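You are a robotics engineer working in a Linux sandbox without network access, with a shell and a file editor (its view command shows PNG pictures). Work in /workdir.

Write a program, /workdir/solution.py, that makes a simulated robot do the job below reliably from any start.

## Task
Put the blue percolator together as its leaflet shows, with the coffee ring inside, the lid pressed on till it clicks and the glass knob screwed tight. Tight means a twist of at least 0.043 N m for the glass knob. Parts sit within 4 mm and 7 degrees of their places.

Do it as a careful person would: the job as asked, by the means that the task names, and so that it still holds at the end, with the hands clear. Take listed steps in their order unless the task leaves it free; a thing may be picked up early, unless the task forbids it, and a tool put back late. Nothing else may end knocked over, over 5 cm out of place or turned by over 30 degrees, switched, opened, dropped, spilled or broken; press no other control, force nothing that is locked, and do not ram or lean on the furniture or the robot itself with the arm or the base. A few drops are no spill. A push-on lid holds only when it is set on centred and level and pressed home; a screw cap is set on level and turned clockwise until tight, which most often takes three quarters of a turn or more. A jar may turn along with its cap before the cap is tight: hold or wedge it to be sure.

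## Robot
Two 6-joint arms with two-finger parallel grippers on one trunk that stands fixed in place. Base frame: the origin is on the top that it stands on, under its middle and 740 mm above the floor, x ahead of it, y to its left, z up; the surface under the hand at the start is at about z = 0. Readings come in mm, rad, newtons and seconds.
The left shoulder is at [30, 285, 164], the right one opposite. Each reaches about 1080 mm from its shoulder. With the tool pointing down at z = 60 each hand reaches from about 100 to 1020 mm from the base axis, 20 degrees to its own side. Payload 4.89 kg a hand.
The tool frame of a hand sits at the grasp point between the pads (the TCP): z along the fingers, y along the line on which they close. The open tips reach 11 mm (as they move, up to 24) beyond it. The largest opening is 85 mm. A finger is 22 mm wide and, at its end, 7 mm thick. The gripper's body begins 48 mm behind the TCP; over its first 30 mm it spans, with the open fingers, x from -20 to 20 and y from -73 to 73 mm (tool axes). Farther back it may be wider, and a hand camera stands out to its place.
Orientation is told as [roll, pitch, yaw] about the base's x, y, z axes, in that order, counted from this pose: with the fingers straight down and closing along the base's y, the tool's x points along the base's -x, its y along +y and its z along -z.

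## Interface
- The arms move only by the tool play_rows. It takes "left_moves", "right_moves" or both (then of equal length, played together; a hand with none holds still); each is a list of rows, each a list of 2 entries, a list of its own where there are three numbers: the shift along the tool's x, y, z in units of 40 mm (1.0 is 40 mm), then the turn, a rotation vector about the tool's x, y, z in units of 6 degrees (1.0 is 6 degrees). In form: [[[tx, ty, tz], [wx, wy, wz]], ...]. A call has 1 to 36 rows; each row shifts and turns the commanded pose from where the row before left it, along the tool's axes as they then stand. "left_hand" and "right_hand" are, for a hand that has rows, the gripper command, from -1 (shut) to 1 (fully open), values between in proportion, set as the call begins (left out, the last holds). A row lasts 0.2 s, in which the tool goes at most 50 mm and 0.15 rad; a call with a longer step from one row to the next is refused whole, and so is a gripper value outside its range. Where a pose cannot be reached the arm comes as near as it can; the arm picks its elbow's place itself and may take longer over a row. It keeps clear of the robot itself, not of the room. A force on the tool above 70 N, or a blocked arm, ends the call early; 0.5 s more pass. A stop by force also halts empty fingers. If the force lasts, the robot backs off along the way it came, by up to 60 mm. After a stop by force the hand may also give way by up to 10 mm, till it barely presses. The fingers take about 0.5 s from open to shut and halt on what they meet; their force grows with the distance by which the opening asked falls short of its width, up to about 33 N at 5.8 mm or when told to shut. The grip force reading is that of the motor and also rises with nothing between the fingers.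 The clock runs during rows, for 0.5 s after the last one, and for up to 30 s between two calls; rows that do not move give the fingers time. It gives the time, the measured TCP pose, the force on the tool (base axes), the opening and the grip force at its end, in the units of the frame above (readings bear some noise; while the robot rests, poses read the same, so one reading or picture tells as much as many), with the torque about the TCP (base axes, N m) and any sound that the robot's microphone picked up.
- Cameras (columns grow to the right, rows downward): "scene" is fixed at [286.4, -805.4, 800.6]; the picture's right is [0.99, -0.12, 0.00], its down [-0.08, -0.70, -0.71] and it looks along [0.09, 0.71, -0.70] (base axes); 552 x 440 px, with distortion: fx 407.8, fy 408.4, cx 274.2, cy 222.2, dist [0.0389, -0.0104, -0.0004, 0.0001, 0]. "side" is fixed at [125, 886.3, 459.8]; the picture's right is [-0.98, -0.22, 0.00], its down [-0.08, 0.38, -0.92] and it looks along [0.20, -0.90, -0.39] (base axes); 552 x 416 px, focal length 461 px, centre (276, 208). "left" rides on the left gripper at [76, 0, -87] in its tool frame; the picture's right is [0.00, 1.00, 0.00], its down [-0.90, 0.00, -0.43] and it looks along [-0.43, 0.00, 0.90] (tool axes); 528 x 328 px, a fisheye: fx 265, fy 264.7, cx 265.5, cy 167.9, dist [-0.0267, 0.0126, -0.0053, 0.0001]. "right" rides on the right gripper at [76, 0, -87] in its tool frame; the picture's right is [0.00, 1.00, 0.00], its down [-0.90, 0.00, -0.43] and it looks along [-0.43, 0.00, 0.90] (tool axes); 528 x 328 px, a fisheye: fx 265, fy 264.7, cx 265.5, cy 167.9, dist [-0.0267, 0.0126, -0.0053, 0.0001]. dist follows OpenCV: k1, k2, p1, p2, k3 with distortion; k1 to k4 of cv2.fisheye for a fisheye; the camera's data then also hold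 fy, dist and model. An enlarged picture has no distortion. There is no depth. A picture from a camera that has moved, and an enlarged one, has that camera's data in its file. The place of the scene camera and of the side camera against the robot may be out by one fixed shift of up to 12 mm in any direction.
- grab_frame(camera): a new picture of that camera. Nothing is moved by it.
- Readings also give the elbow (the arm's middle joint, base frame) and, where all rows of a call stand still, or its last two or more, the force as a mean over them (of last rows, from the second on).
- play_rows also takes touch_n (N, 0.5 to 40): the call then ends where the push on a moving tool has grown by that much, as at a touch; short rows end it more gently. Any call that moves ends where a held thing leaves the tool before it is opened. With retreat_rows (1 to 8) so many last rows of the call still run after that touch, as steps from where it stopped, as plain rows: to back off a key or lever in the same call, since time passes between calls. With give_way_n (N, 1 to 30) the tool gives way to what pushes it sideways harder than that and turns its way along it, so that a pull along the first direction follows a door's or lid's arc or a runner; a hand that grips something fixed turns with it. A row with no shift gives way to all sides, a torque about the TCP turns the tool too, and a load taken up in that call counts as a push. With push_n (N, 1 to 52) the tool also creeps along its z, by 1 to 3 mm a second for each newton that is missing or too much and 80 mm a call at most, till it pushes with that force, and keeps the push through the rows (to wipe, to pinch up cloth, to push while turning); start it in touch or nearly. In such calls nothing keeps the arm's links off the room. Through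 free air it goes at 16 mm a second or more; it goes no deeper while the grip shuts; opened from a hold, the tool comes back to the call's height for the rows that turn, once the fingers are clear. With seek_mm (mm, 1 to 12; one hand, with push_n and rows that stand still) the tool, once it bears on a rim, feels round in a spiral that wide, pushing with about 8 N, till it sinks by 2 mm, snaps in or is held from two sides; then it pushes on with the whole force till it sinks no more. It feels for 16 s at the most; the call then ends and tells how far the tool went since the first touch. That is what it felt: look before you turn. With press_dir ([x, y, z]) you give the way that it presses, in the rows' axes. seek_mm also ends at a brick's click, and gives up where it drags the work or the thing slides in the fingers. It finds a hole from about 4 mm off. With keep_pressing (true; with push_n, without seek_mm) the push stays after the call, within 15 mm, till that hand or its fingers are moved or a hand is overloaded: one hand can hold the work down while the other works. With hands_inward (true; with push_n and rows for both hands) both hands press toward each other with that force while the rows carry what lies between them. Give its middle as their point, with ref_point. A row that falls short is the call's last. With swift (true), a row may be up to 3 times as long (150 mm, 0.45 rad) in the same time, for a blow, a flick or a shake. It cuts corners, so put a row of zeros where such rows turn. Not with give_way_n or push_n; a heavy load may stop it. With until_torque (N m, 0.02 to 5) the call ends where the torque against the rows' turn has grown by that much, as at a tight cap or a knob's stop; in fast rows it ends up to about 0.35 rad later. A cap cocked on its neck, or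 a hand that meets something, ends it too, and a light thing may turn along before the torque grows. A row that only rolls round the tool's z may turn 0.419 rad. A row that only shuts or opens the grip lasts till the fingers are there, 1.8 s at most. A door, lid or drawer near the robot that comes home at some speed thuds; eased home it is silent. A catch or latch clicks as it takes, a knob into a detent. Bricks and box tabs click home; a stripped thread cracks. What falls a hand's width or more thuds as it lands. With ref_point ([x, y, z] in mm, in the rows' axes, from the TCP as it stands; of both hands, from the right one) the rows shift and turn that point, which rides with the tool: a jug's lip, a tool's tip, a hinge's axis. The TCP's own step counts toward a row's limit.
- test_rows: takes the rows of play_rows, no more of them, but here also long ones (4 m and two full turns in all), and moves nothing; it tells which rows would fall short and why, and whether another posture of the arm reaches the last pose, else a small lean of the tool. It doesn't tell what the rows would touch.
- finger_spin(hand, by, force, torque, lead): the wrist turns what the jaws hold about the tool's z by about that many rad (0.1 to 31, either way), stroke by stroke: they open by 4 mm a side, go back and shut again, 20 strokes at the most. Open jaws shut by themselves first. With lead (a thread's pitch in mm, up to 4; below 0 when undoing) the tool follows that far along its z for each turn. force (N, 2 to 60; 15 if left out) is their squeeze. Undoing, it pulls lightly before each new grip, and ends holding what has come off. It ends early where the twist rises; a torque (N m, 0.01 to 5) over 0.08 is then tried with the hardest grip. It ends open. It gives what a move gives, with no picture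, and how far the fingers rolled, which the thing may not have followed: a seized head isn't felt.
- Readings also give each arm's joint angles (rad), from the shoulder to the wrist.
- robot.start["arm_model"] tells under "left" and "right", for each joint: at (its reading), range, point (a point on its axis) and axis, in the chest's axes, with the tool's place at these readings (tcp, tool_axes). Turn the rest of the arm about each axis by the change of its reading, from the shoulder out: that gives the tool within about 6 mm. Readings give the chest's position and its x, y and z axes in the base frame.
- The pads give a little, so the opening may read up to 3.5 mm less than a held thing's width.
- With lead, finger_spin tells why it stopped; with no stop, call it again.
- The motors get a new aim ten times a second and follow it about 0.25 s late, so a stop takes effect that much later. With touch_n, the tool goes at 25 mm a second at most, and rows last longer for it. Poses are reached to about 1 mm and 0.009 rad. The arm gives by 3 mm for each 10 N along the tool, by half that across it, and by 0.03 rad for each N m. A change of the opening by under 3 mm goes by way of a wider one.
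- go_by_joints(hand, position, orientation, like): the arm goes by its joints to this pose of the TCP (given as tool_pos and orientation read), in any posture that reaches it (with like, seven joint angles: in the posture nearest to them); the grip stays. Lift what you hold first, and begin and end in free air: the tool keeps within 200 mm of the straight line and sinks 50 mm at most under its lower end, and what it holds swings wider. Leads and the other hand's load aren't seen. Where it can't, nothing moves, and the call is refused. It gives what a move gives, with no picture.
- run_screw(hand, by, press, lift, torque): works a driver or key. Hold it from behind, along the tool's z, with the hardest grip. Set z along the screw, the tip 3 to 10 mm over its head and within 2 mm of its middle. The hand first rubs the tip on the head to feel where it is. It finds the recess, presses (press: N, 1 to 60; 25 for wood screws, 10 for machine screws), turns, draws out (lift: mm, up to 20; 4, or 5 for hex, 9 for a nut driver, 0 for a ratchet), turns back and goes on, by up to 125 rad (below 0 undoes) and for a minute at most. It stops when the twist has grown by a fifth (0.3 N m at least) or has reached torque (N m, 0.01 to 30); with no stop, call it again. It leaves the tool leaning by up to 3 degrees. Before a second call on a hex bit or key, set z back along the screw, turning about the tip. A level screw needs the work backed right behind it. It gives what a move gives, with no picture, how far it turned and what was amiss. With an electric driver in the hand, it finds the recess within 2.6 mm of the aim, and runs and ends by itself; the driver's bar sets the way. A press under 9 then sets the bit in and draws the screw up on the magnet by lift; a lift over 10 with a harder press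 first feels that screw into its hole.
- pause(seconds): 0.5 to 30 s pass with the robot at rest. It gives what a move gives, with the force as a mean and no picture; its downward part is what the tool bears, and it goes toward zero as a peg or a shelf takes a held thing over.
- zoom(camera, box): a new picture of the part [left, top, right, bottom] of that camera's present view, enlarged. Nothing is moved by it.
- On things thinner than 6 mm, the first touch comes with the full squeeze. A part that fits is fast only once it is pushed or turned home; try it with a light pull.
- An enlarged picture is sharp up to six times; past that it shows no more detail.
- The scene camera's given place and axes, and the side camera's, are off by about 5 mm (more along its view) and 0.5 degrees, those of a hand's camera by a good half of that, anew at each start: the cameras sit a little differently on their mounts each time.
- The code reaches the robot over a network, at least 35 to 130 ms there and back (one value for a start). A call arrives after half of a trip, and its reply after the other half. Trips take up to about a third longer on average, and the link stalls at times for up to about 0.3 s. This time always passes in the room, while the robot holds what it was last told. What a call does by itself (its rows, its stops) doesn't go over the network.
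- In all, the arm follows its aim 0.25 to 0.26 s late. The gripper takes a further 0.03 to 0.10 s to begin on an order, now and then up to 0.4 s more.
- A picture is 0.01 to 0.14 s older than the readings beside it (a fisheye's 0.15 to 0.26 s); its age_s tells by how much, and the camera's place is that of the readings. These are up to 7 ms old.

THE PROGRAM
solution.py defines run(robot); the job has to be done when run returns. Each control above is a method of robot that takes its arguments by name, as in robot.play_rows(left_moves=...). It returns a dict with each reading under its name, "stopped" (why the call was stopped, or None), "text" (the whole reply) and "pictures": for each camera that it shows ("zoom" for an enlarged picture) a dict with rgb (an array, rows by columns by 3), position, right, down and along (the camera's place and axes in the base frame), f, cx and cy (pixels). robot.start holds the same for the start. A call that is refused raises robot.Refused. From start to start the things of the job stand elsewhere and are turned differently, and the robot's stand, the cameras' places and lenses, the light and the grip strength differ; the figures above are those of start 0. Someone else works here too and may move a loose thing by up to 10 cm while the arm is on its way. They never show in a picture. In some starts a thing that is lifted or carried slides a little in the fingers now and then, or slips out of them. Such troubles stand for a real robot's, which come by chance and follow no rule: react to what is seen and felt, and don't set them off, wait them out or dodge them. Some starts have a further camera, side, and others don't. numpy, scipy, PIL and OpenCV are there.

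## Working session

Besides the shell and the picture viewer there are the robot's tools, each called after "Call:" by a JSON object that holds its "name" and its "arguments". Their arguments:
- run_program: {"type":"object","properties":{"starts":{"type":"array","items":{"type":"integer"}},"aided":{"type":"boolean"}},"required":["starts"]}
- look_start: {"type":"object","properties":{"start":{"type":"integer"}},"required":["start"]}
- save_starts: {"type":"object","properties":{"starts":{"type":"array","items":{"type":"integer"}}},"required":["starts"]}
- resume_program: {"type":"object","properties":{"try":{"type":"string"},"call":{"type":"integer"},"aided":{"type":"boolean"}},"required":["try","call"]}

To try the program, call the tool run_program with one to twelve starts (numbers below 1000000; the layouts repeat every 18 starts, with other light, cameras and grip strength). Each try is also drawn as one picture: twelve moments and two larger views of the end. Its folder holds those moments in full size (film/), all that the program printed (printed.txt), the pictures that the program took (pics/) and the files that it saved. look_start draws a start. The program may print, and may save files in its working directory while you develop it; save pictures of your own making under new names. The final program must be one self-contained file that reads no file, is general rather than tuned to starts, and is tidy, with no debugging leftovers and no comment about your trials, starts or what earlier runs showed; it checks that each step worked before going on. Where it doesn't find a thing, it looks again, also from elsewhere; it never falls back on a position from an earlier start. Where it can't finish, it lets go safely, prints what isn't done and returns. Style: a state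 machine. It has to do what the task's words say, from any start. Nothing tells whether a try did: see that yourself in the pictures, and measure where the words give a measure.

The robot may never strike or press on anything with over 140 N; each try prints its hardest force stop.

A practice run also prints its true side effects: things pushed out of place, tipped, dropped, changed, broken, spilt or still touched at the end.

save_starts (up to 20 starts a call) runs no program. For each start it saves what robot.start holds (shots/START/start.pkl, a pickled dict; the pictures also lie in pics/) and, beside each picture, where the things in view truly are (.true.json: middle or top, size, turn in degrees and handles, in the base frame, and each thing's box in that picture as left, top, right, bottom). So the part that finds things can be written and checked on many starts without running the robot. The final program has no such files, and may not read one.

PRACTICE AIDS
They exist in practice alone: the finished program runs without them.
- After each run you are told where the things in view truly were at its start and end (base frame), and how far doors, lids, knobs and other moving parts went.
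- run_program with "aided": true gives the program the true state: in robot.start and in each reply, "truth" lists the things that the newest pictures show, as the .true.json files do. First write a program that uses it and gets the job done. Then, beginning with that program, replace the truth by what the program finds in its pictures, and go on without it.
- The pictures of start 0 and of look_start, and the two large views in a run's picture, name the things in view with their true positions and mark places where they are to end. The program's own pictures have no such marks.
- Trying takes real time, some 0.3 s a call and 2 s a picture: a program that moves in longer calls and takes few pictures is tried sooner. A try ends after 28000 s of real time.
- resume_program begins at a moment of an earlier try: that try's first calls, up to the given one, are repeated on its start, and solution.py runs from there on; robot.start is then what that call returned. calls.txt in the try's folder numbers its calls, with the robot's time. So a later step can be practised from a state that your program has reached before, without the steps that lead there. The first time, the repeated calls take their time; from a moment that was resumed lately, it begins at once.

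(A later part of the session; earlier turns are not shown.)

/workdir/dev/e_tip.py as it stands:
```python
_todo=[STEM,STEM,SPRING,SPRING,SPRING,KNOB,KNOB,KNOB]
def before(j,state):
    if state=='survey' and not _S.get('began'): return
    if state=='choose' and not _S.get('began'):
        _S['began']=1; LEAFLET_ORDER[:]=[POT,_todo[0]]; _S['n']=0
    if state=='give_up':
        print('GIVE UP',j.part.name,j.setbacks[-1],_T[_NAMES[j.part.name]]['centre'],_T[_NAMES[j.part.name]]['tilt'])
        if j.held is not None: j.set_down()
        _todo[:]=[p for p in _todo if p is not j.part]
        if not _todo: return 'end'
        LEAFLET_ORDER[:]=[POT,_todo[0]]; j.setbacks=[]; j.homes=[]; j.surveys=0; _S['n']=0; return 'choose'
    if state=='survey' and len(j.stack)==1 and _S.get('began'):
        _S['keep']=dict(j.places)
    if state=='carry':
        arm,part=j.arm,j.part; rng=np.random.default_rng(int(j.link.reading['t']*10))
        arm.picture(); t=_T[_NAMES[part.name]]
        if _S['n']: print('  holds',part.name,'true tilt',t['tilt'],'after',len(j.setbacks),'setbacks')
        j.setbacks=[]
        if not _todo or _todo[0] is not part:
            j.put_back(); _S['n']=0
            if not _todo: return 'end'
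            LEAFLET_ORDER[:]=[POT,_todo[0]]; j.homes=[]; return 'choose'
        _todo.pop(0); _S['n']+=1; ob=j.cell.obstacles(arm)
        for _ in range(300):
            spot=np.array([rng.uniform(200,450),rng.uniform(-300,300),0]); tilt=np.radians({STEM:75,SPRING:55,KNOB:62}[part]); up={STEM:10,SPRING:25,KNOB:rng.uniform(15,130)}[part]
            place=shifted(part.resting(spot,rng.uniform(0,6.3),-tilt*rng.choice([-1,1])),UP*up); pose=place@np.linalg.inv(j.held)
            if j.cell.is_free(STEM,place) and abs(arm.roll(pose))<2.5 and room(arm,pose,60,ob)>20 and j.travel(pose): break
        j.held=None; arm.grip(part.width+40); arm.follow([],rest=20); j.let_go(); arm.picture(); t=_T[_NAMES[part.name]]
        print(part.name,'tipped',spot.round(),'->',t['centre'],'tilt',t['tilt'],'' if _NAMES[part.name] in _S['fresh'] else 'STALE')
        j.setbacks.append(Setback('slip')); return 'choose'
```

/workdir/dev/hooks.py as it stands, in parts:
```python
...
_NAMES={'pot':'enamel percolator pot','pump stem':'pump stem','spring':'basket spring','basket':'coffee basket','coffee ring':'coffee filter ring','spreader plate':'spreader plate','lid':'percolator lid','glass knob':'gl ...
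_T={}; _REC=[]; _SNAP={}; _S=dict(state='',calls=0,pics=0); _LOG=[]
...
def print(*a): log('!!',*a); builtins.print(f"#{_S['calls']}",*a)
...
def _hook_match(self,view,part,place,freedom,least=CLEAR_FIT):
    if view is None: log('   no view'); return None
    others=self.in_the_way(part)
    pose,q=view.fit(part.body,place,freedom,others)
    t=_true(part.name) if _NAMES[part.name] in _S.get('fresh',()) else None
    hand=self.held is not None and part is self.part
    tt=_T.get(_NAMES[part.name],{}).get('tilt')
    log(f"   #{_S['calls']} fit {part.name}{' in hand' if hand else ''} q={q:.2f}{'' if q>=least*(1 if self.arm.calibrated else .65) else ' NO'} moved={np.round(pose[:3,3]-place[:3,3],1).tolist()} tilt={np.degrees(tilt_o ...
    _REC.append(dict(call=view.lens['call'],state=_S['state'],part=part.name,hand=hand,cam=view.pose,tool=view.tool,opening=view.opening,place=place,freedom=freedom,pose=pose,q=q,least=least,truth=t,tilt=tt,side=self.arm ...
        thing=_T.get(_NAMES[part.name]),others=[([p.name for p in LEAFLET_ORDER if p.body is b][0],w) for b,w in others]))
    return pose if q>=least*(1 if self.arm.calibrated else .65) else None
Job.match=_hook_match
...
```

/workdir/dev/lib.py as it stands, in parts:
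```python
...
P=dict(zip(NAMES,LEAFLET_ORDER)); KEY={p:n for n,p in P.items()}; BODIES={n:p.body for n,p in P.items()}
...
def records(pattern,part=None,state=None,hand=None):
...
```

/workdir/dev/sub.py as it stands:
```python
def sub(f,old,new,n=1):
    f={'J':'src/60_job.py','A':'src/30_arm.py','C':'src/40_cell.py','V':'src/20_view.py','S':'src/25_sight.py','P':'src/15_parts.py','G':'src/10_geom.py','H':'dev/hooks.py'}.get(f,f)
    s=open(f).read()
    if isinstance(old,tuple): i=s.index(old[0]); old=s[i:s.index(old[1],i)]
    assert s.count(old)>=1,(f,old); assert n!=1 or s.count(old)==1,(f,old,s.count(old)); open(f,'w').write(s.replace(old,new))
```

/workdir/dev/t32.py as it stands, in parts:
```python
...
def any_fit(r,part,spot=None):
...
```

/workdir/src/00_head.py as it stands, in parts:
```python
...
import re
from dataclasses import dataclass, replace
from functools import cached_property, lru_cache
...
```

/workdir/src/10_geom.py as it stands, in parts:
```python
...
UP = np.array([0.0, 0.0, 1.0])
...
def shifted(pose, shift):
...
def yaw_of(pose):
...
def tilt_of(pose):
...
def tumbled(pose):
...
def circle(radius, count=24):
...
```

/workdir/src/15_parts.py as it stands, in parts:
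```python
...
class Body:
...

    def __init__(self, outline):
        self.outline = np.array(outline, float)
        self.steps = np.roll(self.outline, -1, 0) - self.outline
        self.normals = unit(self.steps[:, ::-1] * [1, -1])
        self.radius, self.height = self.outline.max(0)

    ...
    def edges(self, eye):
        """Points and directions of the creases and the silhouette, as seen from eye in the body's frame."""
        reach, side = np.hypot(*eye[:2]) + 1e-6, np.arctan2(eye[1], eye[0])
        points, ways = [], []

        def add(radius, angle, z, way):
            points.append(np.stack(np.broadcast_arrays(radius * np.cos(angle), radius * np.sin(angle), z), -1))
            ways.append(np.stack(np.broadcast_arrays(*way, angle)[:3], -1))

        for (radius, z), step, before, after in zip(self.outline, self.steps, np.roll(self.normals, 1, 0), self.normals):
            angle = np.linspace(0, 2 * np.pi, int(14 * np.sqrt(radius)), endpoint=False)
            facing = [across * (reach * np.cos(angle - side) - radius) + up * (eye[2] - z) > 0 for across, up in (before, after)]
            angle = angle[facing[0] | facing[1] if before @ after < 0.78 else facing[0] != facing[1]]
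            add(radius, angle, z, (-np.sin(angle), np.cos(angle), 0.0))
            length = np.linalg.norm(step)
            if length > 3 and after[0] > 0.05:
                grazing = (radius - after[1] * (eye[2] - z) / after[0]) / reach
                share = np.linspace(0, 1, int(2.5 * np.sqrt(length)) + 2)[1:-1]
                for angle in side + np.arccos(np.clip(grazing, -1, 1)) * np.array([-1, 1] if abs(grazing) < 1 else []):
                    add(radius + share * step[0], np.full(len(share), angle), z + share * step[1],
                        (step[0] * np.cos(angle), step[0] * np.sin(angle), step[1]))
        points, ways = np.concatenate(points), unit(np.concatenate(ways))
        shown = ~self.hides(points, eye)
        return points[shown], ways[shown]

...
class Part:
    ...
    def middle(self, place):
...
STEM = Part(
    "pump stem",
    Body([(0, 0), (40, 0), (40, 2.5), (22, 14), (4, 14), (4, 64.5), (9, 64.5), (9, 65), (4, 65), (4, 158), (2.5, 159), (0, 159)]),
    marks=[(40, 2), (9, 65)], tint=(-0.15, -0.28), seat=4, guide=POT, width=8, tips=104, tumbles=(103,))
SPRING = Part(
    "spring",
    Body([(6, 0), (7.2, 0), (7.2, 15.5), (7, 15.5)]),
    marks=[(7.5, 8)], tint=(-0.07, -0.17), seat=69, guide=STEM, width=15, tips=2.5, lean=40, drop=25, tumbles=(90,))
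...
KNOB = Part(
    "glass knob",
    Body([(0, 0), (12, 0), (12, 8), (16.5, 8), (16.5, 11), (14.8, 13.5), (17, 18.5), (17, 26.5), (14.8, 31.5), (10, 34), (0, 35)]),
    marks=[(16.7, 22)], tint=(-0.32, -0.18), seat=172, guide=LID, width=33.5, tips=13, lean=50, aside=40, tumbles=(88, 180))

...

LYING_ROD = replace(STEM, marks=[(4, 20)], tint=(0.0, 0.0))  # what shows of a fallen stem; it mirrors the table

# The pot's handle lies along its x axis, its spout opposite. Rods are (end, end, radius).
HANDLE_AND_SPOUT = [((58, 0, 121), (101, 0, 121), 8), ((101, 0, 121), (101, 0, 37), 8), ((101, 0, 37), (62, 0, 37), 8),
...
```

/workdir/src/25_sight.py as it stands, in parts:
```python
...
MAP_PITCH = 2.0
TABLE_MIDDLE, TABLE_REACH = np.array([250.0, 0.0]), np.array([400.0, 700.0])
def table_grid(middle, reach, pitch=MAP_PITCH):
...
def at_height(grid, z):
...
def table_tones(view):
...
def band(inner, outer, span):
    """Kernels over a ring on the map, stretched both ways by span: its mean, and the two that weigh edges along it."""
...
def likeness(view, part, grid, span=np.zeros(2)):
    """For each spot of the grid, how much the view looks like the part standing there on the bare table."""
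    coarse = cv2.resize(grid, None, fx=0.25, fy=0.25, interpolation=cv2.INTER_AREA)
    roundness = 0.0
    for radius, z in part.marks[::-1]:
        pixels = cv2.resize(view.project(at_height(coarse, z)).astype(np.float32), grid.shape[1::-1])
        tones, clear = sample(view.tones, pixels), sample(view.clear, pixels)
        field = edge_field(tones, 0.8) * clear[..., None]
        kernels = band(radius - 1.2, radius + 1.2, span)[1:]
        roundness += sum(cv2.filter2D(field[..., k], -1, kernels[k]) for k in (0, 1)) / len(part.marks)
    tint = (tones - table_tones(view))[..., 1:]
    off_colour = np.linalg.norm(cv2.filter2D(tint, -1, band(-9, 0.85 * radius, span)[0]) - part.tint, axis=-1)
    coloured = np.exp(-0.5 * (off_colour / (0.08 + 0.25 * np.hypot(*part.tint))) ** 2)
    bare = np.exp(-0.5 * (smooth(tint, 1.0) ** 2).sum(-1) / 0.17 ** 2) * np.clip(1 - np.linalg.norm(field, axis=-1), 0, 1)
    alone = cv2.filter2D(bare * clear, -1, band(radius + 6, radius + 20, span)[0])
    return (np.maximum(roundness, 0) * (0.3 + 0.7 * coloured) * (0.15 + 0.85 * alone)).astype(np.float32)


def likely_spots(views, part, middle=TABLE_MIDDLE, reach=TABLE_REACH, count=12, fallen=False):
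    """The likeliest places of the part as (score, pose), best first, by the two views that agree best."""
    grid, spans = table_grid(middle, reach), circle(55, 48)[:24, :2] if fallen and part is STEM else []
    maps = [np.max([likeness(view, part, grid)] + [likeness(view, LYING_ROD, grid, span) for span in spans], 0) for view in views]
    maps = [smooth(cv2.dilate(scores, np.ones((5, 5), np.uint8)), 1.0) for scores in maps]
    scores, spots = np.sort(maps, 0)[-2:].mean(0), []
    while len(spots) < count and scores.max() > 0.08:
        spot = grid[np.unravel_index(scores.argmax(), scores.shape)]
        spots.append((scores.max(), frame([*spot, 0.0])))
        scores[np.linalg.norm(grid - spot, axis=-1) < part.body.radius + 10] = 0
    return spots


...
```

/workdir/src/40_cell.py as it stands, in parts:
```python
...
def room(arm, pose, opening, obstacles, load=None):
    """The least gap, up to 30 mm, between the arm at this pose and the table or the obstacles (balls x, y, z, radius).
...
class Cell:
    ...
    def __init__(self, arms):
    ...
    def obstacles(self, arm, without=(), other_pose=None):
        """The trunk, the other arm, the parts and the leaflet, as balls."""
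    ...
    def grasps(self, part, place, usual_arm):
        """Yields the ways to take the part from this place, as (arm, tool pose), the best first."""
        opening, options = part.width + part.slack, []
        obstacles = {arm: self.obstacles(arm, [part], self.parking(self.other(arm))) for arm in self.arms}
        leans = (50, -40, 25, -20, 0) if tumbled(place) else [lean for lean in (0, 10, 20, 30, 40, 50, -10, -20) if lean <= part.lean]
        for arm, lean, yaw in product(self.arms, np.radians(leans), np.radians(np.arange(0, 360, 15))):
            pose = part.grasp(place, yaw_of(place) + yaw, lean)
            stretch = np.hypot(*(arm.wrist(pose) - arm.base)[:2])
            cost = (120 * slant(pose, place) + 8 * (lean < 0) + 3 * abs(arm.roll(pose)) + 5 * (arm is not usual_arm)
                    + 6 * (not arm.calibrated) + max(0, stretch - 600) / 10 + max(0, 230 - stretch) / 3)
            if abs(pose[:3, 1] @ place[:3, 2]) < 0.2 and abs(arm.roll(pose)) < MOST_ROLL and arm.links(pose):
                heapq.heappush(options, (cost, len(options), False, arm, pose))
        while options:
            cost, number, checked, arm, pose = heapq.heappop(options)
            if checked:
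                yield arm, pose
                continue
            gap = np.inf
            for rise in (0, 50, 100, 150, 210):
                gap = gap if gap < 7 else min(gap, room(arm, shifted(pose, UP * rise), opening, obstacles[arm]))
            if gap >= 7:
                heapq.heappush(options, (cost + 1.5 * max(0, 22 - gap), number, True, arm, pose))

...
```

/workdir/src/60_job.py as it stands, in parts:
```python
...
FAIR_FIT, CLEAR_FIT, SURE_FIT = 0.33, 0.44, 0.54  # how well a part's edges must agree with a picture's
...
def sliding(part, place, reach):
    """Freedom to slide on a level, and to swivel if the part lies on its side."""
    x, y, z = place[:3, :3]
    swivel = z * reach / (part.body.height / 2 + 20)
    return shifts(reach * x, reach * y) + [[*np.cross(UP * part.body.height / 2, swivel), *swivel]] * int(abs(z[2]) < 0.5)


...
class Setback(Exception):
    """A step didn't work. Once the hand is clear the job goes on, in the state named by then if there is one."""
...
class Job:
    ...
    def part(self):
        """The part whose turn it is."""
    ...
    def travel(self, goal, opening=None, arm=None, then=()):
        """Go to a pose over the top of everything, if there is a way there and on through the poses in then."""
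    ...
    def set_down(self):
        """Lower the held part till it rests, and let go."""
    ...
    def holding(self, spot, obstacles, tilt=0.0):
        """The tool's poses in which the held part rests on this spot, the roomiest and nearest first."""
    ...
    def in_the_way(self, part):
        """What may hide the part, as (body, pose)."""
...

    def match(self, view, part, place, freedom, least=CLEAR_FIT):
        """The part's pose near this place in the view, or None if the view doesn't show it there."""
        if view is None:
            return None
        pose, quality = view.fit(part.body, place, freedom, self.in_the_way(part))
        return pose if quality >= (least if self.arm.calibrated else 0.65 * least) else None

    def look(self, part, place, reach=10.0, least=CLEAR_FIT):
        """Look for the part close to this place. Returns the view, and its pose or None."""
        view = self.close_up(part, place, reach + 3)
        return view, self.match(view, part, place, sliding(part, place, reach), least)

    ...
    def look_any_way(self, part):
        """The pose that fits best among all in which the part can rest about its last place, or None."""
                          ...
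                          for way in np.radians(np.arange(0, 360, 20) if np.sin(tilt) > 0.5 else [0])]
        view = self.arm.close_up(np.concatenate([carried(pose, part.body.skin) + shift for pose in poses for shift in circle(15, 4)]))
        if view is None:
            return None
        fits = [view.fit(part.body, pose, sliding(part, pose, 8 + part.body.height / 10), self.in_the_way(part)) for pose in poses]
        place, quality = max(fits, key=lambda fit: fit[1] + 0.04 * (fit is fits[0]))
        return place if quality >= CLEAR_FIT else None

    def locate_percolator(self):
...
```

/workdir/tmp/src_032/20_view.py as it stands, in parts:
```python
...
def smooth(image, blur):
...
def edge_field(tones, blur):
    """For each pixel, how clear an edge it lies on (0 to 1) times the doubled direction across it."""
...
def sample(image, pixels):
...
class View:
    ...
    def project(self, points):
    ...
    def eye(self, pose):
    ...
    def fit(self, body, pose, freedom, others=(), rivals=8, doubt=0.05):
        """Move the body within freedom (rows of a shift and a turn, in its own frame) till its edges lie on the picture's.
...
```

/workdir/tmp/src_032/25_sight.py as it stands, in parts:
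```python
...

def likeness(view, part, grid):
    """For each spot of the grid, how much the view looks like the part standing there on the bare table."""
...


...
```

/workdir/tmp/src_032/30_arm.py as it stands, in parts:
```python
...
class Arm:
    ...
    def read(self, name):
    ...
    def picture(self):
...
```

View /workdir/tmp/m.png

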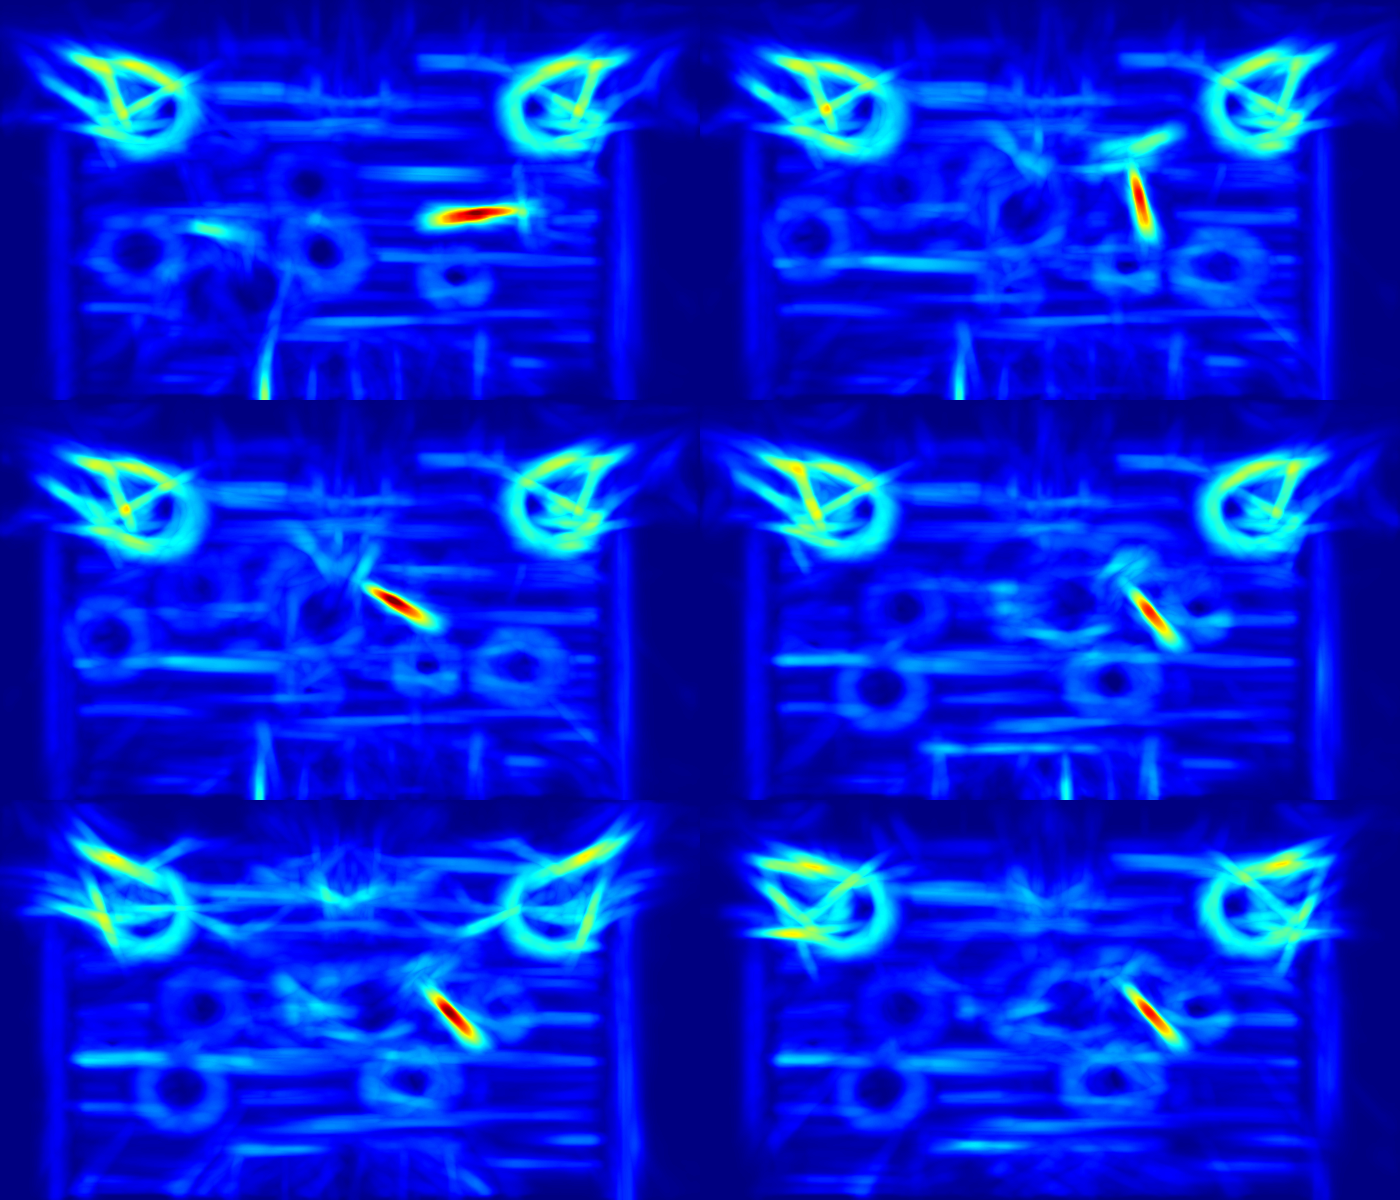

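```bash
cd /workdir && cp tmp/src_032/25_sight.py src/25_sight.py && cat > tmp/ed.py <<'E'
exec(open('dev/sub.py').read())
sub('src/00_head.py','import dataclass, replace','import dataclass')
sub('P',('LYING_ROD =',"# The pot's handle"),'')
sub('P','''    def __init__(self, outline):
        self.outline = np.array(outline, float)
''','''    def __init__(self, outline, ribs=()):
        self.outline, self.ribs = np.array(outline, float), ribs  # ribs: heights of rings that show from the side
''')
sub('P','''        points, ways = np.concatenate(points)''','''        for z in self.ribs if abs(eye[2]) < 0.5 * reach else ():
            angle = side + np.linspace(-1.5, 1.5, 18)
            add(self.radius, angle, z, (-np.sin(angle), np.cos(angle), 0.0))
        points, ways = np.concatenate(points)''')
sub('P','(7.2, 15.5), (7, 15.5)]),','(7.2, 15.5), (7, 15.5)], ribs=(3.1, 6.2, 9.3, 12.4)),')
sub('P','tumbles=(88, 180)','tumbles=(88, 130, 180)')
sub('S','''def likeness(view, part, grid):''','''def strip(angle, offset):
    """The kernel of the mean over a narrow strip on the map, this far beside the line through its middle."""
    x, y = np.meshgrid(*[np.arange(-70, 71, MAP_PITCH)] * 2)
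    inside = (abs(x * np.cos(angle) + y * np.sin(angle)) < 65) & (abs(y * np.cos(angle) - x * np.sin(angle) - offset) < 5)
    return inside / np.float32(inside.sum())


def bareness(tint, field):
    """How much each spot looks like the bare table: of its colour, and without edges."""
    return np.exp(-0.5 * (smooth(tint, 1.0) ** 2).sum(-1) / 0.17 ** 2) * np.clip(1 - np.linalg.norm(field, axis=-1), 0, 1)


def rod_likeness(view, grid):
    """For each spot of the grid, how much the view looks like the stem's rod lying there on the bare table."""
    pixels = view.project(at_height(grid, 20))
    tones, clear = sample(view.tones, pixels), sample(view.clear, pixels)
    field = edge_field(tones - smooth(tones, 2.5), 0.8) * clear[..., None]
    bare, best = bareness((tones - table_tones(view))[..., 1:], field) * clear, np.float32(0)
    for angle in np.radians(np.arange(0, 180, 7.5)):
        along = cv2.filter2D(field @ np.float32([-np.cos(2 * angle), -np.sin(2 * angle)]), -1, strip(angle, 0))
        best = np.maximum(best, along * np.minimum(*(cv2.filter2D(bare, -1, strip(angle, offset)) for offset in (18, -18))))
    return best.astype(np.float32)


def likeness(view, part, grid):''')
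sub('S',('    bare = np.exp(-0.5 * (smooth(tint, 1.0) ** 2).sum(-1) / 0.17 ** 2) * np.clip(1 - np.linalg.norm(field, axis=-1), 0, 1)\n    alone',', -1, band(radius + 6'),'    alone = cv2.filter2D(bareness(tint, field) * clear')
sub('S',('def likely_spots(','    scores, spots ='),'''def likely_spots(views, part, middle=TABLE_MIDDLE, reach=TABLE_REACH, fallen=False):
    """The likeliest places of the part as (score, pose), best first, by the two views that agree best."""
    grid = table_grid(middle, reach)
    maps = [np.maximum(likeness(view, part, grid), rod_likeness(view, grid) if fallen and part is STEM else 0) for view in views]
    maps = [smooth(cv2.dilate(scores, np.ones((5, 5), np.uint8)), 1.0) for scores in maps]
''')
sub('S','len(spots) < count','len(spots) < 12')
sub('C','@ place[:3, 2]) < 0.2','@ place[:3, 2]) < 0.15')
sub('J','int(abs(z[2]) < 0.5)','int(abs(z[2]) < 0.9)')
E
python3 tmp/ed.py && cat > dev/t36.py <<'E'
from t32 import *
n=sys.argv[1]; part=P[n]
R=[r for r in records('033_*',part=n,state=['any'])]
seen=set(); R=[r for r in R if (k:=(r['run'],tuple(r['thing']['centre']),tuple(r['cam'][:3,3].round(-1)))) not in seen and not seen.add(k)]
U=[r for r in records('028_*',part=n,state=['find']) if r['q']>.44][:10]
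for r in R+U:
    t0=time.time(); f=any_fit(r,part); best={}
    for p,q in f: k=round(np.degrees(tilt_of(p))); best[k]=max(best.get(k,(0,)),(round(float(q),2),round(np.degrees(yaw_of(p))),round(float(np.linalg.norm(part.middle(p)[:2]-r['thing']['centre'][:2])),1)))
    print(r['run'][-2:],r['call'],'true',r['thing']['tilt'],r['thing']['yaw']%90,best,round(time.time()-t0))
E
cd dev && (python3 t36.py knob > ../tmp/k.txt & python3 t36.py spring; python3 t36.py stem; wait; cat ../tmp/k.txt)
```

```text
54 209 true 90 52.0 {0: (0.28, 0, 4.8), 90: (0.38, 145, 0.9)} 4
54 214 true 90 52.0 {0: (0.26, 0, 0.6), 90: (0.36, 142, 1.8)} 5
54 219 true 90 52.0 {0: (0.24, 0, 1.6), 90: (0.42, 142, 0.6)} 5
54 238 true 0 22.0 {0: (0.62, 0, 0.6), 90: (0.19, 18, 1.4)} 5
54 282 true 90 64.0 {0: (0.26, 0, 1.6), 90: (0.36, 154, 1.4)} 5
54 340 true 90 64.0 {0: (0.2, 0, 1.5), 90: (0.33, 158, 1.8)} 6
54 365 true 90 64.0 {0: (0.26, 0, 1.3), 90: (0.36, 155, 1.5)} 6
56 272 true 90 54.0 {0: (0.21, 0, 2.7), 90: (0.36, 67, 2.2)} 5
56 303 true 90 54.0 {0: (0.21, 0, 2.5), 90: (0.35, 54, 0.3)} 6
62 222 true 90 63.0 {0: (0.28, 0, 4.2), 90: (0.36, 70, 2.9)} 6
62 227 true 90 63.0 {0: (0.29, 0, 4.8), 90: (0.35, -116, 2.8)} 5
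62 258 true 90 63.0 {0: (0.21, 0, 3.0), 90: (0.37, 62, 1.2)} 5
38 74 true 0 55.0 {0: (0.64, 0, 0.4), 90: (0.18, -111, 3.5)} 6
42 74 true 0 25.0 {0: (0.68, 0, 1.2), 90: (0.16, 126, 2.3)} 4
51 84 true 0 28.0 {0: (0.62, 0, 0.4), 90: (0.17, 39, 5.3)} 5
54 108 true 0 52.0 {0: (0.64, 0, 0.5), 90: (0.23, 43, 1.3)} 5
55 73 true 0 32.0 {0: (0.69, 0, 0.4), 90: (0.19, 40, 0.5)} 5
56 77 true 0 55.0 {0: (0.63, 0, 0.6), 90: (0.18, 138, 1.9)} 4
57 90 true 0 28.0 {0: (0.65, 0, 1.4), 90: (0.19, 161, 0.8)} 5
57 96 true 0 28.0 {0: (0.66, 0, 1.6), 90: (0.19, 158, 0.7)} 5
58 77 true 0 59.0 {0: (0.61, 0, 1.0), 90: (0.22, 4, 1.3)} 5
59 78 true 0 40.0 {0: (0.63, 0, 1.4), 90: (0.19, 40, 4.8)} 5
54 88 true 103 39.0 {0: (-0.0, 0, 37.8), 103: (0.34, -84, 2.0)} 7
54 91 true 103 39.0 {0: (0.03, 0, 41.2), 103: (0.31, -84, 1.1)} 8
54 94 true 103 39.0 {0: (0,), 103: (0.09, 99, 60.9)} 8
54 125 true 103 39.0 {0: (0.0, 0, 15.1), 103: (0.31, -84, 1.8)} 9
54 128 true 103 39.0 {0: (0.02, 0, 281.7), 103: (0.18, -89, 286.1)} 8
54 131 true 103 39.0 {0: (0.03, 0, 292.9), 103: (0.17, -88, 297.3)} 7
54 136 true 103 39.0 {0: (0.08, 0, 302.6), 103: (0.16, 86, 353.0)} 6
54 161 true 103 39.0 {0: (0.0, 0, 41.7), 103: (0.31, -84, 1.2)} 7
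56 95 true 103 30.0 {0: (0.03, 0, 14.5), 103: (0.49, 17, 1.3)} 7
56 100 true 103 30.0 {0: (0.07, 0, 6.2), 103: (0.5, 17, 1.9)} 5
56 118 true 0 30.0 {0: (0.7, 0, 1.1), 103: (0.16, -60, 19.2)} 6
56 162 true 103 60.0 {0: (0.01, 0, 26.2), 103: (0.37, 62, 0.1)} 8
56 193 true 103 60.0 {0: (0.05, 0, 17.3), 103: (0.38, 62, 0.3)} 8
56 196 true 103 60.0 {0: (0.05, 0, 460.4), 103: (0.2, -91, 479.6)} 6
56 221 true 103 60.0 {0: (0.02, 0, 47.1), 103: (0.13, 62, 18.5)} 7
56 224 true 103 60.0 {0: (0.04, 0, 514.1), 103: (0.15, -93, 521.1)} 7
62 105 true 103 37.0 {0: (0.09, 0, 331.2), 103: (0.16, 86, 325.8)} 8
62 108 true 103 37.0 {0: (0.08, 0, 330.6), 103: (0.23, 179, 315.7)} 8
62 139 true 103 37.0 {0: (0.01, 0, 27.0), 103: (0.26, 38, 2.0)} 7
62 142 true 103 37.0 {0: (0.07, 0, 292.4), 103: (0.23, 178, 285.2)} 7
62 167 true 103 37.0 {0: (0.08, 0, 310.6), 103: (0.19, -169, 309.8)} 8
62 170 true 103 37.0 {0: (0.11, 0, 307.5), 103: (0.25, 180, 282.8)} 7
38 46 true 0 42.0 {0: (0.71, 0, 0.7), 103: (0.2, -82, 19.1)} 6
42 46 true 0 3.0 {0: (0.74, 0, 1.0), 103: (0.18, -117, 20.5)} 7
51 46 true 0 0.0 {0: (0.74, 0, 0.4), 103: (0.24, -159, 19.9)} 8
54 46 true 0 64.0 {0: (0.79, 0, 1.0), 103: (0.18, -162, 19.1)} 7
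54 81 true 0 46.0 {0: (0.78, 0, 1.2), 103: (0.13, 131, 21.1)} 7
55 46 true 0 26.0 {0: (0.76, 0, 1.7), 103: (0.23, -120, 18.7)} 6
56 46 true 0 42.0 {0: (0.74, 0, 1.3), 103: (0.18, -93, 20.3)} 6
57 48 true 0 64.0 {0: (0.61, 0, 1.0), 103: (0.13, 14, 5.2)} 6
57 51 true 0 64.0 {0: (0.75, 0, 1.2), 103: (0.2, -99, 21.8)} 6
58 46 true 0 42.0 {0: (0.77, 0, 0.7), 103: (0.18, 82, 21.0)} 6
54 439 true 130 5.0 {0: (0.31, 0, 2.8), 88: (0.31, -137, 0.7), 130: (0.34, 45, 0.3), 180: (0.2, 0, 4.8)} 10
56 375 true 88 67.0 {0: (0.21, 0, 2.2), 88: (0.36, 69, 0.2), 130: (0.18, 57, 1.1), 180: (0.18, 0, 5.0)} 10
62 354 true 88 0.0 {0: (0.28, 0, 4.3), 88: (0.39, -175, 2.0), 130: (0.22, 3, 1.8), 180: (0.18, 0, 6.4)} 12
38 236 true 0 70.0 {0: (0.69, 0, 1.8), 88: (0.26, 176, 4.6), 130: (0.25, 31, 1.4), 180: (0.38, 0, 2.0)} 12
42 242 true 0 25.0 {0: (0.65, 0, 0.8), 88: (0.24, -104, 5.3), 130: (0.27, 42, 1.8), 180: (0.36, 0, 1.0)} 14
51 286 true 0 27.0 {0: (0.61, 0, 0.6), 88: (0.29, -140, 3.1), 130: (0.25, 10, 2.1), 180: (0.36, 0, 0.7)} 13
54 278 true 0 7.0 {0: (0.62, 0, 1.6), 88: (0.28, 50, 4.2), 130: (0.28, -70, 1.9), 180: (0.33, 0, 2.0)} 12
55 269 true 0 75.0 {0: (0.69, 0, 1.2), 88: (0.24, -116, 5.6), 130: (0.24, 37, 0.8), 180: (0.35, 0, 1.6)} 10
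56 238 true 0 70.0 {0: (0.68, 0, 1.4), 88: (0.25, 176, 4.3), 130: (0.23, 25, 2.8), 180: (0.37, 0, 1.6)} 10
57 251 true 0 11.0 {0: (0.56, 0, 1.3), 88: (0.26, -97, 8.4), 130: (0.24, 82, 0.8), 180: (0.35, 0, 1.7)} 11
58 277 true 0 57.0 {0: (0.56, 0, 1.2), 88: (0.27, -106, 4.5), 130: (0.24, 39, 1.0), 180: (0.36, 0, 1.2)} 12
59 222 true 0 22.0 {0: (0.69, 0, 0.7), 88: (0.28, 100, 1.8), 130: (0.28, -55, 2.4), 180: (0.39, 0, 0.5)} 12
60 226 true 0 25.0 {0: (0.69, 0, 0.5), 88: (0.26, -138, 3.3), 130: (0.27, 41, 1.9), 180: (0.37, 0, 0.6)} 12
```

```bash
cd /workdir && cat > tmp/ed.py <<'E'
exec(open('dev/sub.py').read())
sub('J',('''    def match(self''','''    def look(self'''),'''    def believed(self, pose, quality, least=CLEAR_FIT):
        """The pose of a fit, or None if its edges agree too little. Less is asked where the camera or the pose is in doubt."""
        return pose if quality >= least * (1.0 if self.arm.calibrated and not tumbled(pose) else 0.64) else None

    def match(self, view, part, place, freedom, least=CLEAR_FIT):
        """The part's pose near this place in the view, or None if the view doesn't show it there."""
        return view and self.believed(*view.fit(part.body, place, freedom, self.in_the_way(part)), least)

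''')
sub('J','for pose in poses for shift in circle(15, 4)]','for pose in poses for shift in circle(25, 4)]')
sub('J','''        place, quality = max(fits, key=lambda fit: fit[1] + 0.04 * (fit is fits[0]))
        return place if quality >= CLEAR_FIT else None
''','''        return self.believed(*max(fits, key=lambda fit: fit[1] + 0.03 * (fit is fits[0])))
''')
sub('H',"""{'' if q>=least*(1 if self.arm.calibrated else .65) else ' NO'}""","""{'' if self.believed(pose,q,least) is not None else ' NO'}""")
sub('H',"return pose if q>=least*(1 if self.arm.calibrated else .65) else None","return self.believed(pose,q,least)")
sub('dev/e_tip.py',"_todo=[STEM,STEM,SPRING,SPRING,SPRING,KNOB,KNOB,KNOB]","""_todo=[STEM,STEM,SPRING,SPRING,SPRING,KNOB,KNOB,KNOB]
_slant=slant
def slant(a,b): return np.pi-_slant(a,b) if _S.get('flip') and tumbled(b) else _slant(a,b)""")
sub('dev/e_tip.py',"    if state=='survey' and len(j.stack)==1 and _S.get('began'):\n        _S['keep']=dict(j.places)\n","""    if state=='put_back' and _S.pop('flip',0):
        ob=j.cell.obstacles(j.arm)
        for pose in j.holding(j.homes[0],ob,np.pi):
            if room(j.arm,pose,50,ob)>3 and j.travel(shifted(pose,UP*25),then=[pose]):
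                j.set_down(); j.arm.picture(); t=_T[_NAMES[j.part.name]]; print('flipped',t['centre'],t['tilt']); return 'choose'
""")
sub('dev/e_tip.py',"        j.setbacks.append(Setback('slip'))","        _S['flip']=part is KNOB and len(_todo)==1\n        j.setbacks.append(Setback('slip'))")
E
python3 tmp/ed.py && dev/build.sh dev dev/e_tip.py
```

```text
(no output)
```

Call:
{"name": "run_program", "arguments": {"starts": [54,56,62,59], "aided": true}}

```text
start 54: the program ran to its end; ended at 1439 s after 693 calls; force stops 0; side effects: none; picture: runs/034_start54/film.png
truly, at the start (base frame, mm): enamel percolator pot middle [411.0, -202.0, 73.0], turned -178.0 degrees; pump stem middle [212.0, 64.0, 80.0], turned 154.0 degrees; basket spring middle [320.0, 429.0, 8.0], turned 142.0 degrees; coffee basket middle [353.0, -59.0, 23.0], turned -22.0 degrees; coffee filter ring middle [403.0, 212.0, 13.0], turned -110.0 degrees; spreader plate middle [216.0, -85.0, 9.0], turned 114.0 degrees; percolator lid middle [353.0, -435.0, 18.0], turned -64.0 degrees; glass knob middle [117.0, -252.0, 18.0], turned -83.0 degrees; percolator leaflet middle [633.0, 45.0, 133.0], turned -92.0 degrees
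truly, at the end (base frame, mm): 
#66 pump stem tipped [288. 159.   0.] -> [302.0, 189.0, 22.0] tilt 103 
#91 pump stem, find: it has tumbled
#129   holds pump stem true tilt 0 after 2 setbacks
#136 pump stem tipped [341. 264.   0.] -> [327.0, 299.0, 22.0] tilt 103 
#161 pump stem, find: it has tumbled
#221   holds pump stem true tilt 0 after 2 setbacks
#248 spring tipped [399.  55.   0.] -> [413.0, 78.0, 8.0] tilt 180 
#289   holds spring true tilt 179 after 1 setbacks
#296 spring tipped [328.  62.   0.] -> [336.0, 69.0, 7.0] tilt 90 
#321 spring, find: it has tumbled
#357   holds spring true tilt 179 after 2 setbacks
#364 spring tipped [334.  61.   0.] -> [339.0, 62.0, 7.0] tilt 90 
#389 spring, find: it has tumbled
#398 spring, approach: it isn't where it was
#437 spring, find: it has tumbled
#456 spring, put_back: it still lies on its side
#492   holds spring true tilt 180 after 5 setbacks
#502 glass knob, approach: the arm fell short
#532 glass knob tipped [277. 204.   0.] -> [117.0, -252.0, 18.0] tilt 0 STALE
#557 glass knob, find: it has tumbled
#602   holds glass knob true tilt 0 after 2 setbacks
#609 glass knob tipped [ 303. -196.    0.] -> [117.0, -252.0, 18.0] tilt 0 STALE
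#693 GIVE UP glass knob it isn't to be found where a hand can take it [117.0, -252.0, 18.0] 0
sounds thud thud calls 693 pics 145 real 1859

start 56: the program ran to its end; ended at 919 s after 466 calls; force stops 0; side effects: none; picture: runs/034_start56/film.png
truly, at the start (base frame, mm): enamel percolator pot middle [271.0, -50.0, 73.0], turned 162.0 degrees; pump stem middle [247.0, 361.0, 80.0], turned -48.0 degrees; basket spring middle [201.0, 181.0, 8.0], turned -125.0 degrees; coffee basket middle [387.0, 326.0, 23.0], turned 77.0 degrees; coffee filter ring middle [382.0, 151.0, 13.0], turned 12.0 degrees; spreader plate middle [228.0, -311.0, 9.0], turned 111.0 degrees; percolator lid middle [323.0, -491.0, 18.0], turned 167.0 degrees; glass knob middle [431.0, -86.0, 18.0], turned -20.0 degrees; percolator leaflet middle [630.0, 30.0, 133.0], turned -94.0 degrees
truly, at the end (base frame, mm): enamel percolator pot middle [271.0, -50.0, 73.0], turned 162.0 degrees; pump stem middle [249.0, 110.0, 80.0], turned 171.0 degrees; basket spring middle [225.0, 279.0, 7.0], turned 146.0 degrees; coffee basket middle [387.0, 326.0, 23.0], turned 77.0 degrees; coffee filter ring middle [382.0, 151.0, 13.0], turned 12.0 degrees; spreader plate middle [228.0, -311.0, 9.0], turned 111.0 degrees; percolator lid middle [323.0, -491.0, 18.0], turned 167.0 degrees; glass knob middle [308.0, 218.0, 17.0], turned 105.0 degrees; percolator leaflet middle [630.0, 30.0, 133.0], turned -94.0 degrees; short log middle [308.0, -850.0, 10.0], turned -91.0 degrees; short log middle [252.0, -850.0, 10.0], turned -89.0 degrees; short log middle [196.0, -850.0, 10.0], turned -92.0 degrees; long log middle [308.0, -1000.0, 10.0], turned -91.0 degrees; long log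 middle [252.0, -1000.0, 10.0], turned -89.0 degrees; short log middle [140.0, -850.0, 10.0], turned -88.0 degrees
#66 pump stem tipped [216.  99.   0.] -> [249.0, 111.0, 22.0] tilt 103 
#91 pump stem, find: it has tumbled
#124   holds pump stem true tilt 0 after 2 setbacks
#129 pump stem tipped [344. -81.   0.] -> [249.0, 109.0, 80.0] tilt 0 
#174   holds pump stem true tilt 0 after 1 setbacks
#200 spring tipped [380.  74.   0.] -> [388.0, 68.0, 7.0] tilt 90 
#225 spring, find: it has tumbled
#275   holds spring true tilt 179 after 2 setbacks
#282 spring tipped [258. 260.   0.] -> [225.0, 279.0, 7.0] tilt 90 
#363 GIVE UP spring it isn't to be found where a hand can take it [225.0, 279.0, 7.0] 90
#385 glass knob tipped [302. 213.   0.] -> [308.0, 218.0, 17.0] tilt 88 
#466 GIVE UP glass knob it isn't to be found where a hand can take it [308.0, 218.0, 17.0] 88
sounds thud calls 466 pics 106 real 1205

start 62: the program ran to its end; ended at 1607 s after 737 calls; force stops 0; side effects: none; picture: runs/034_start62/film.png
truly, at the start (base frame, mm): enamel percolator pot middle [262.0, 26.0, 73.0], turned -85.0 degrees; pump stem middle [95.0, 177.0, 80.0], turned 66.0 degrees; basket spring middle [424.0, 221.0, 8.0], turned -157.0 degrees; coffee basket middle [410.0, 123.0, 23.0], turned 90.0 degrees; coffee filter ring middle [266.0, 299.0, 13.0], turned 114.0 degrees; spreader plate middle [263.0, -298.0, 9.0], turned 114.0 degrees; percolator lid middle [425.0, -341.0, 18.0], turned -51.0 degrees; glass knob middle [335.0, -475.0, 18.0], turned -164.0 degrees; percolator leaflet middle [648.0, -11.0, 133.0], turned -90.0 degrees
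truly, at the end (base frame, mm): enamel percolator pot middle [262.0, 26.0, 73.0], turned -85.0 degrees; pump stem middle [85.0, 85.0, 80.0], turned 71.0 degrees; basket spring middle [351.0, -93.0, 8.0], turned 175.0 degrees; coffee basket middle [410.0, 123.0, 23.0], turned 90.0 degrees; coffee filter ring middle [266.0, 299.0, 13.0], turned 114.0 degrees; spreader plate middle [263.0, -298.0, 9.0], turned 114.0 degrees; percolator lid middle [425.0, -341.0, 18.0], turned -51.0 degrees; glass knob middle [357.0, -181.0, 17.0], turned 136.0 degrees; percolator leaflet middle [648.0, -11.0, 133.0], turned -90.0 degrees; small grate middle [440.0, 890.0, 21.0], turned -88.0 degrees; small grate middle [270.0, 890.0, 21.0], turned -92.0 degrees; red knob middle [355.0, 760.0, 14.0], turned -40.0 degrees; burner cap middle [440.0, 760.0, 8.0], turned -90.0 degrees; red knob middle [270.0, 760.0, 14.0], turned -155.0 degrees
#67 pump stem tipped [252.  93.   0.] -> [84.0, 83.0, 80.0] tilt 0 
#102   holds pump stem true tilt 0 after 1 setbacks
#107 pump stem tipped [442.  55.   0.] -> [85.0, 84.0, 80.0] tilt 0 
#147   holds pump stem true tilt 1 after 1 setbacks
#179 spring tipped [ 405. -177.    0.] -> [411.0, -154.0, 8.0] tilt 180 
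#226   holds spring true tilt 179 after 1 setbacks
#233 spring tipped [326. -88.   0.] -> [349.0, -85.0, 8.0] tilt 0 
#269   holds spring true tilt 0 after 1 setbacks
#276 spring tipped [280. 164.   0.] -> [293.0, 161.0, 7.0] tilt 90 
#301 spring, find: it has tumbled
#326 spring, put_back: it still lies on its side
#332 spring, find: it has tumbled
#372   holds spring true tilt 1 after 4 setbacks
#423 glass knob tipped [395.  16.   0.] -> [400.0, 7.0, 17.0] tilt 88 
#449 glass knob, find: it has tumbled
#483   holds glass knob true tilt 0 after 2 setbacks
#490 glass knob tipped [ 383. -197.    0.] -> [373.0, -196.0, 17.0] tilt 88 
#516 glass knob, find: it has tumbled
#527 glass knob, approach: it isn't where it was
#566 glass knob, find: it has tumbled
#577 glass knob, approach: it isn't where it was
#601 glass knob, put_back: it still lies on its side
#614 glass knob, grasp: the fingers didn't get round it
#649   holds glass knob true tilt 0 after 7 setbacks
#656 glass knob tipped [ 352. -188.    0.] -> [357.0, -181.0, 17.0] tilt 88 
#737 GIVE UP glass knob it isn't to be found where a hand can take it [357.0, -181.0, 17.0] 88
sounds  calls 737 pics 156 real 1973

start 59: the program ran to its end; ended at 1334 s after 637 calls; force stops 0; side effects: none; picture: runs/034_start59/film.png
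truly, at the start (base frame, mm): enamel percolator pot middle [300.0, -12.0, 73.0], turned -94.0 degrees; pump stem middle [131.0, 80.0, 80.0], turned 89.0 degrees; basket spring middle [159.0, -14.0, 8.0], turned 40.0 degrees; coffee basket middle [422.0, 217.0, 23.0], turned -43.0 degrees; coffee filter ring middle [231.0, 250.0, 13.0], turned -44.0 degrees; spreader plate middle [435.0, 0.0, 9.0], turned 97.0 degrees; percolator lid middle [340.0, -202.0, 18.0], turned 114.0 degrees; glass knob middle [158.0, -145.0, 18.0], turned -158.0 degrees; percolator leaflet middle [599.0, 25.0, 133.0], turned -90.0 degrees
truly, at the end (base frame, mm): enamel percolator pot middle [300.0, -12.0, 73.0], turned -94.0 degrees; pump stem middle [130.0, 81.0, 80.0], turned 142.0 degrees; basket spring middle [230.0, -178.0, 7.0], turned 90.0 degrees; coffee basket middle [422.0, 218.0, 23.0], turned -43.0 degrees; coffee filter ring middle [231.0, 250.0, 13.0], turned -44.0 degrees; spreader plate middle [435.0, 0.0, 9.0], turned 97.0 degrees; percolator lid middle [340.0, -202.0, 18.0], turned 114.0 degrees; glass knob middle [454.0, -249.0, 17.0], turned -27.0 degrees; percolator leaflet middle [617.0, 26.0, 133.0], turned -92.0 degrees; burner cap middle [390.0, 810.0, 8.0], turned -90.0 degrees; red knob middle [305.0, 810.0, 14.0], turned -40.0 degrees; small grate middle [390.0, 940.0, 21.0], turned -88.0 degrees; red knob middle [220.0, 810.0, 14.0], turned -155.0 degrees; small grate middle [220.0, 940.0, 21.0], turned -92.0 degrees
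#61 pump stem tipped [272. 204.   0.] -> [132.0, 81.0, 80.0] tilt 0 
#98   holds pump stem true tilt 0 after 1 setbacks
#105 pump stem tipped [343. 221.   0.] -> [361.0, 253.0, 22.0] tilt 103 
#161 pump stem, find: it has tumbled
#195   holds pump stem true tilt 0 after 2 setbacks
#226 spring tipped [345. 104.   0.] -> [332.0, 110.0, 7.0] tilt 90 
#251 spring, find: it has tumbled
#292   holds spring true tilt 1 after 2 setbacks
#299 spring tipped [ 236. -164.    0.] -> [232.0, -178.0, 7.0] tilt 90 
#325 spring, find: it has tumbled
#345 spring, put_back: it still lies on its side
#370 spring, put_back: it still lies on its side
#390 spring, put_back: it still lies on its side
#411 spring, put_back: it still lies on its side
#429 spring, put_back: it still lies on its side
#451 spring, put_back: it still lies on its side
#469 spring, put_back: it still lies on its side
#490 spring, put_back: it still lies on its side
#515 spring, put_back: it still lies on its side
#515 GIVE UP spring it still lies on its side [230.0, -177.0, 7.0] 90
#539 glass knob tipped [ 449. -254.    0.] -> [454.0, -249.0, 17.0] tilt 88 
#637 GIVE UP glass knob it isn't to be found where a hand can take it [454.0, -249.0, 17.0] 88
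sounds  calls 637 pics 124 real 1710
```

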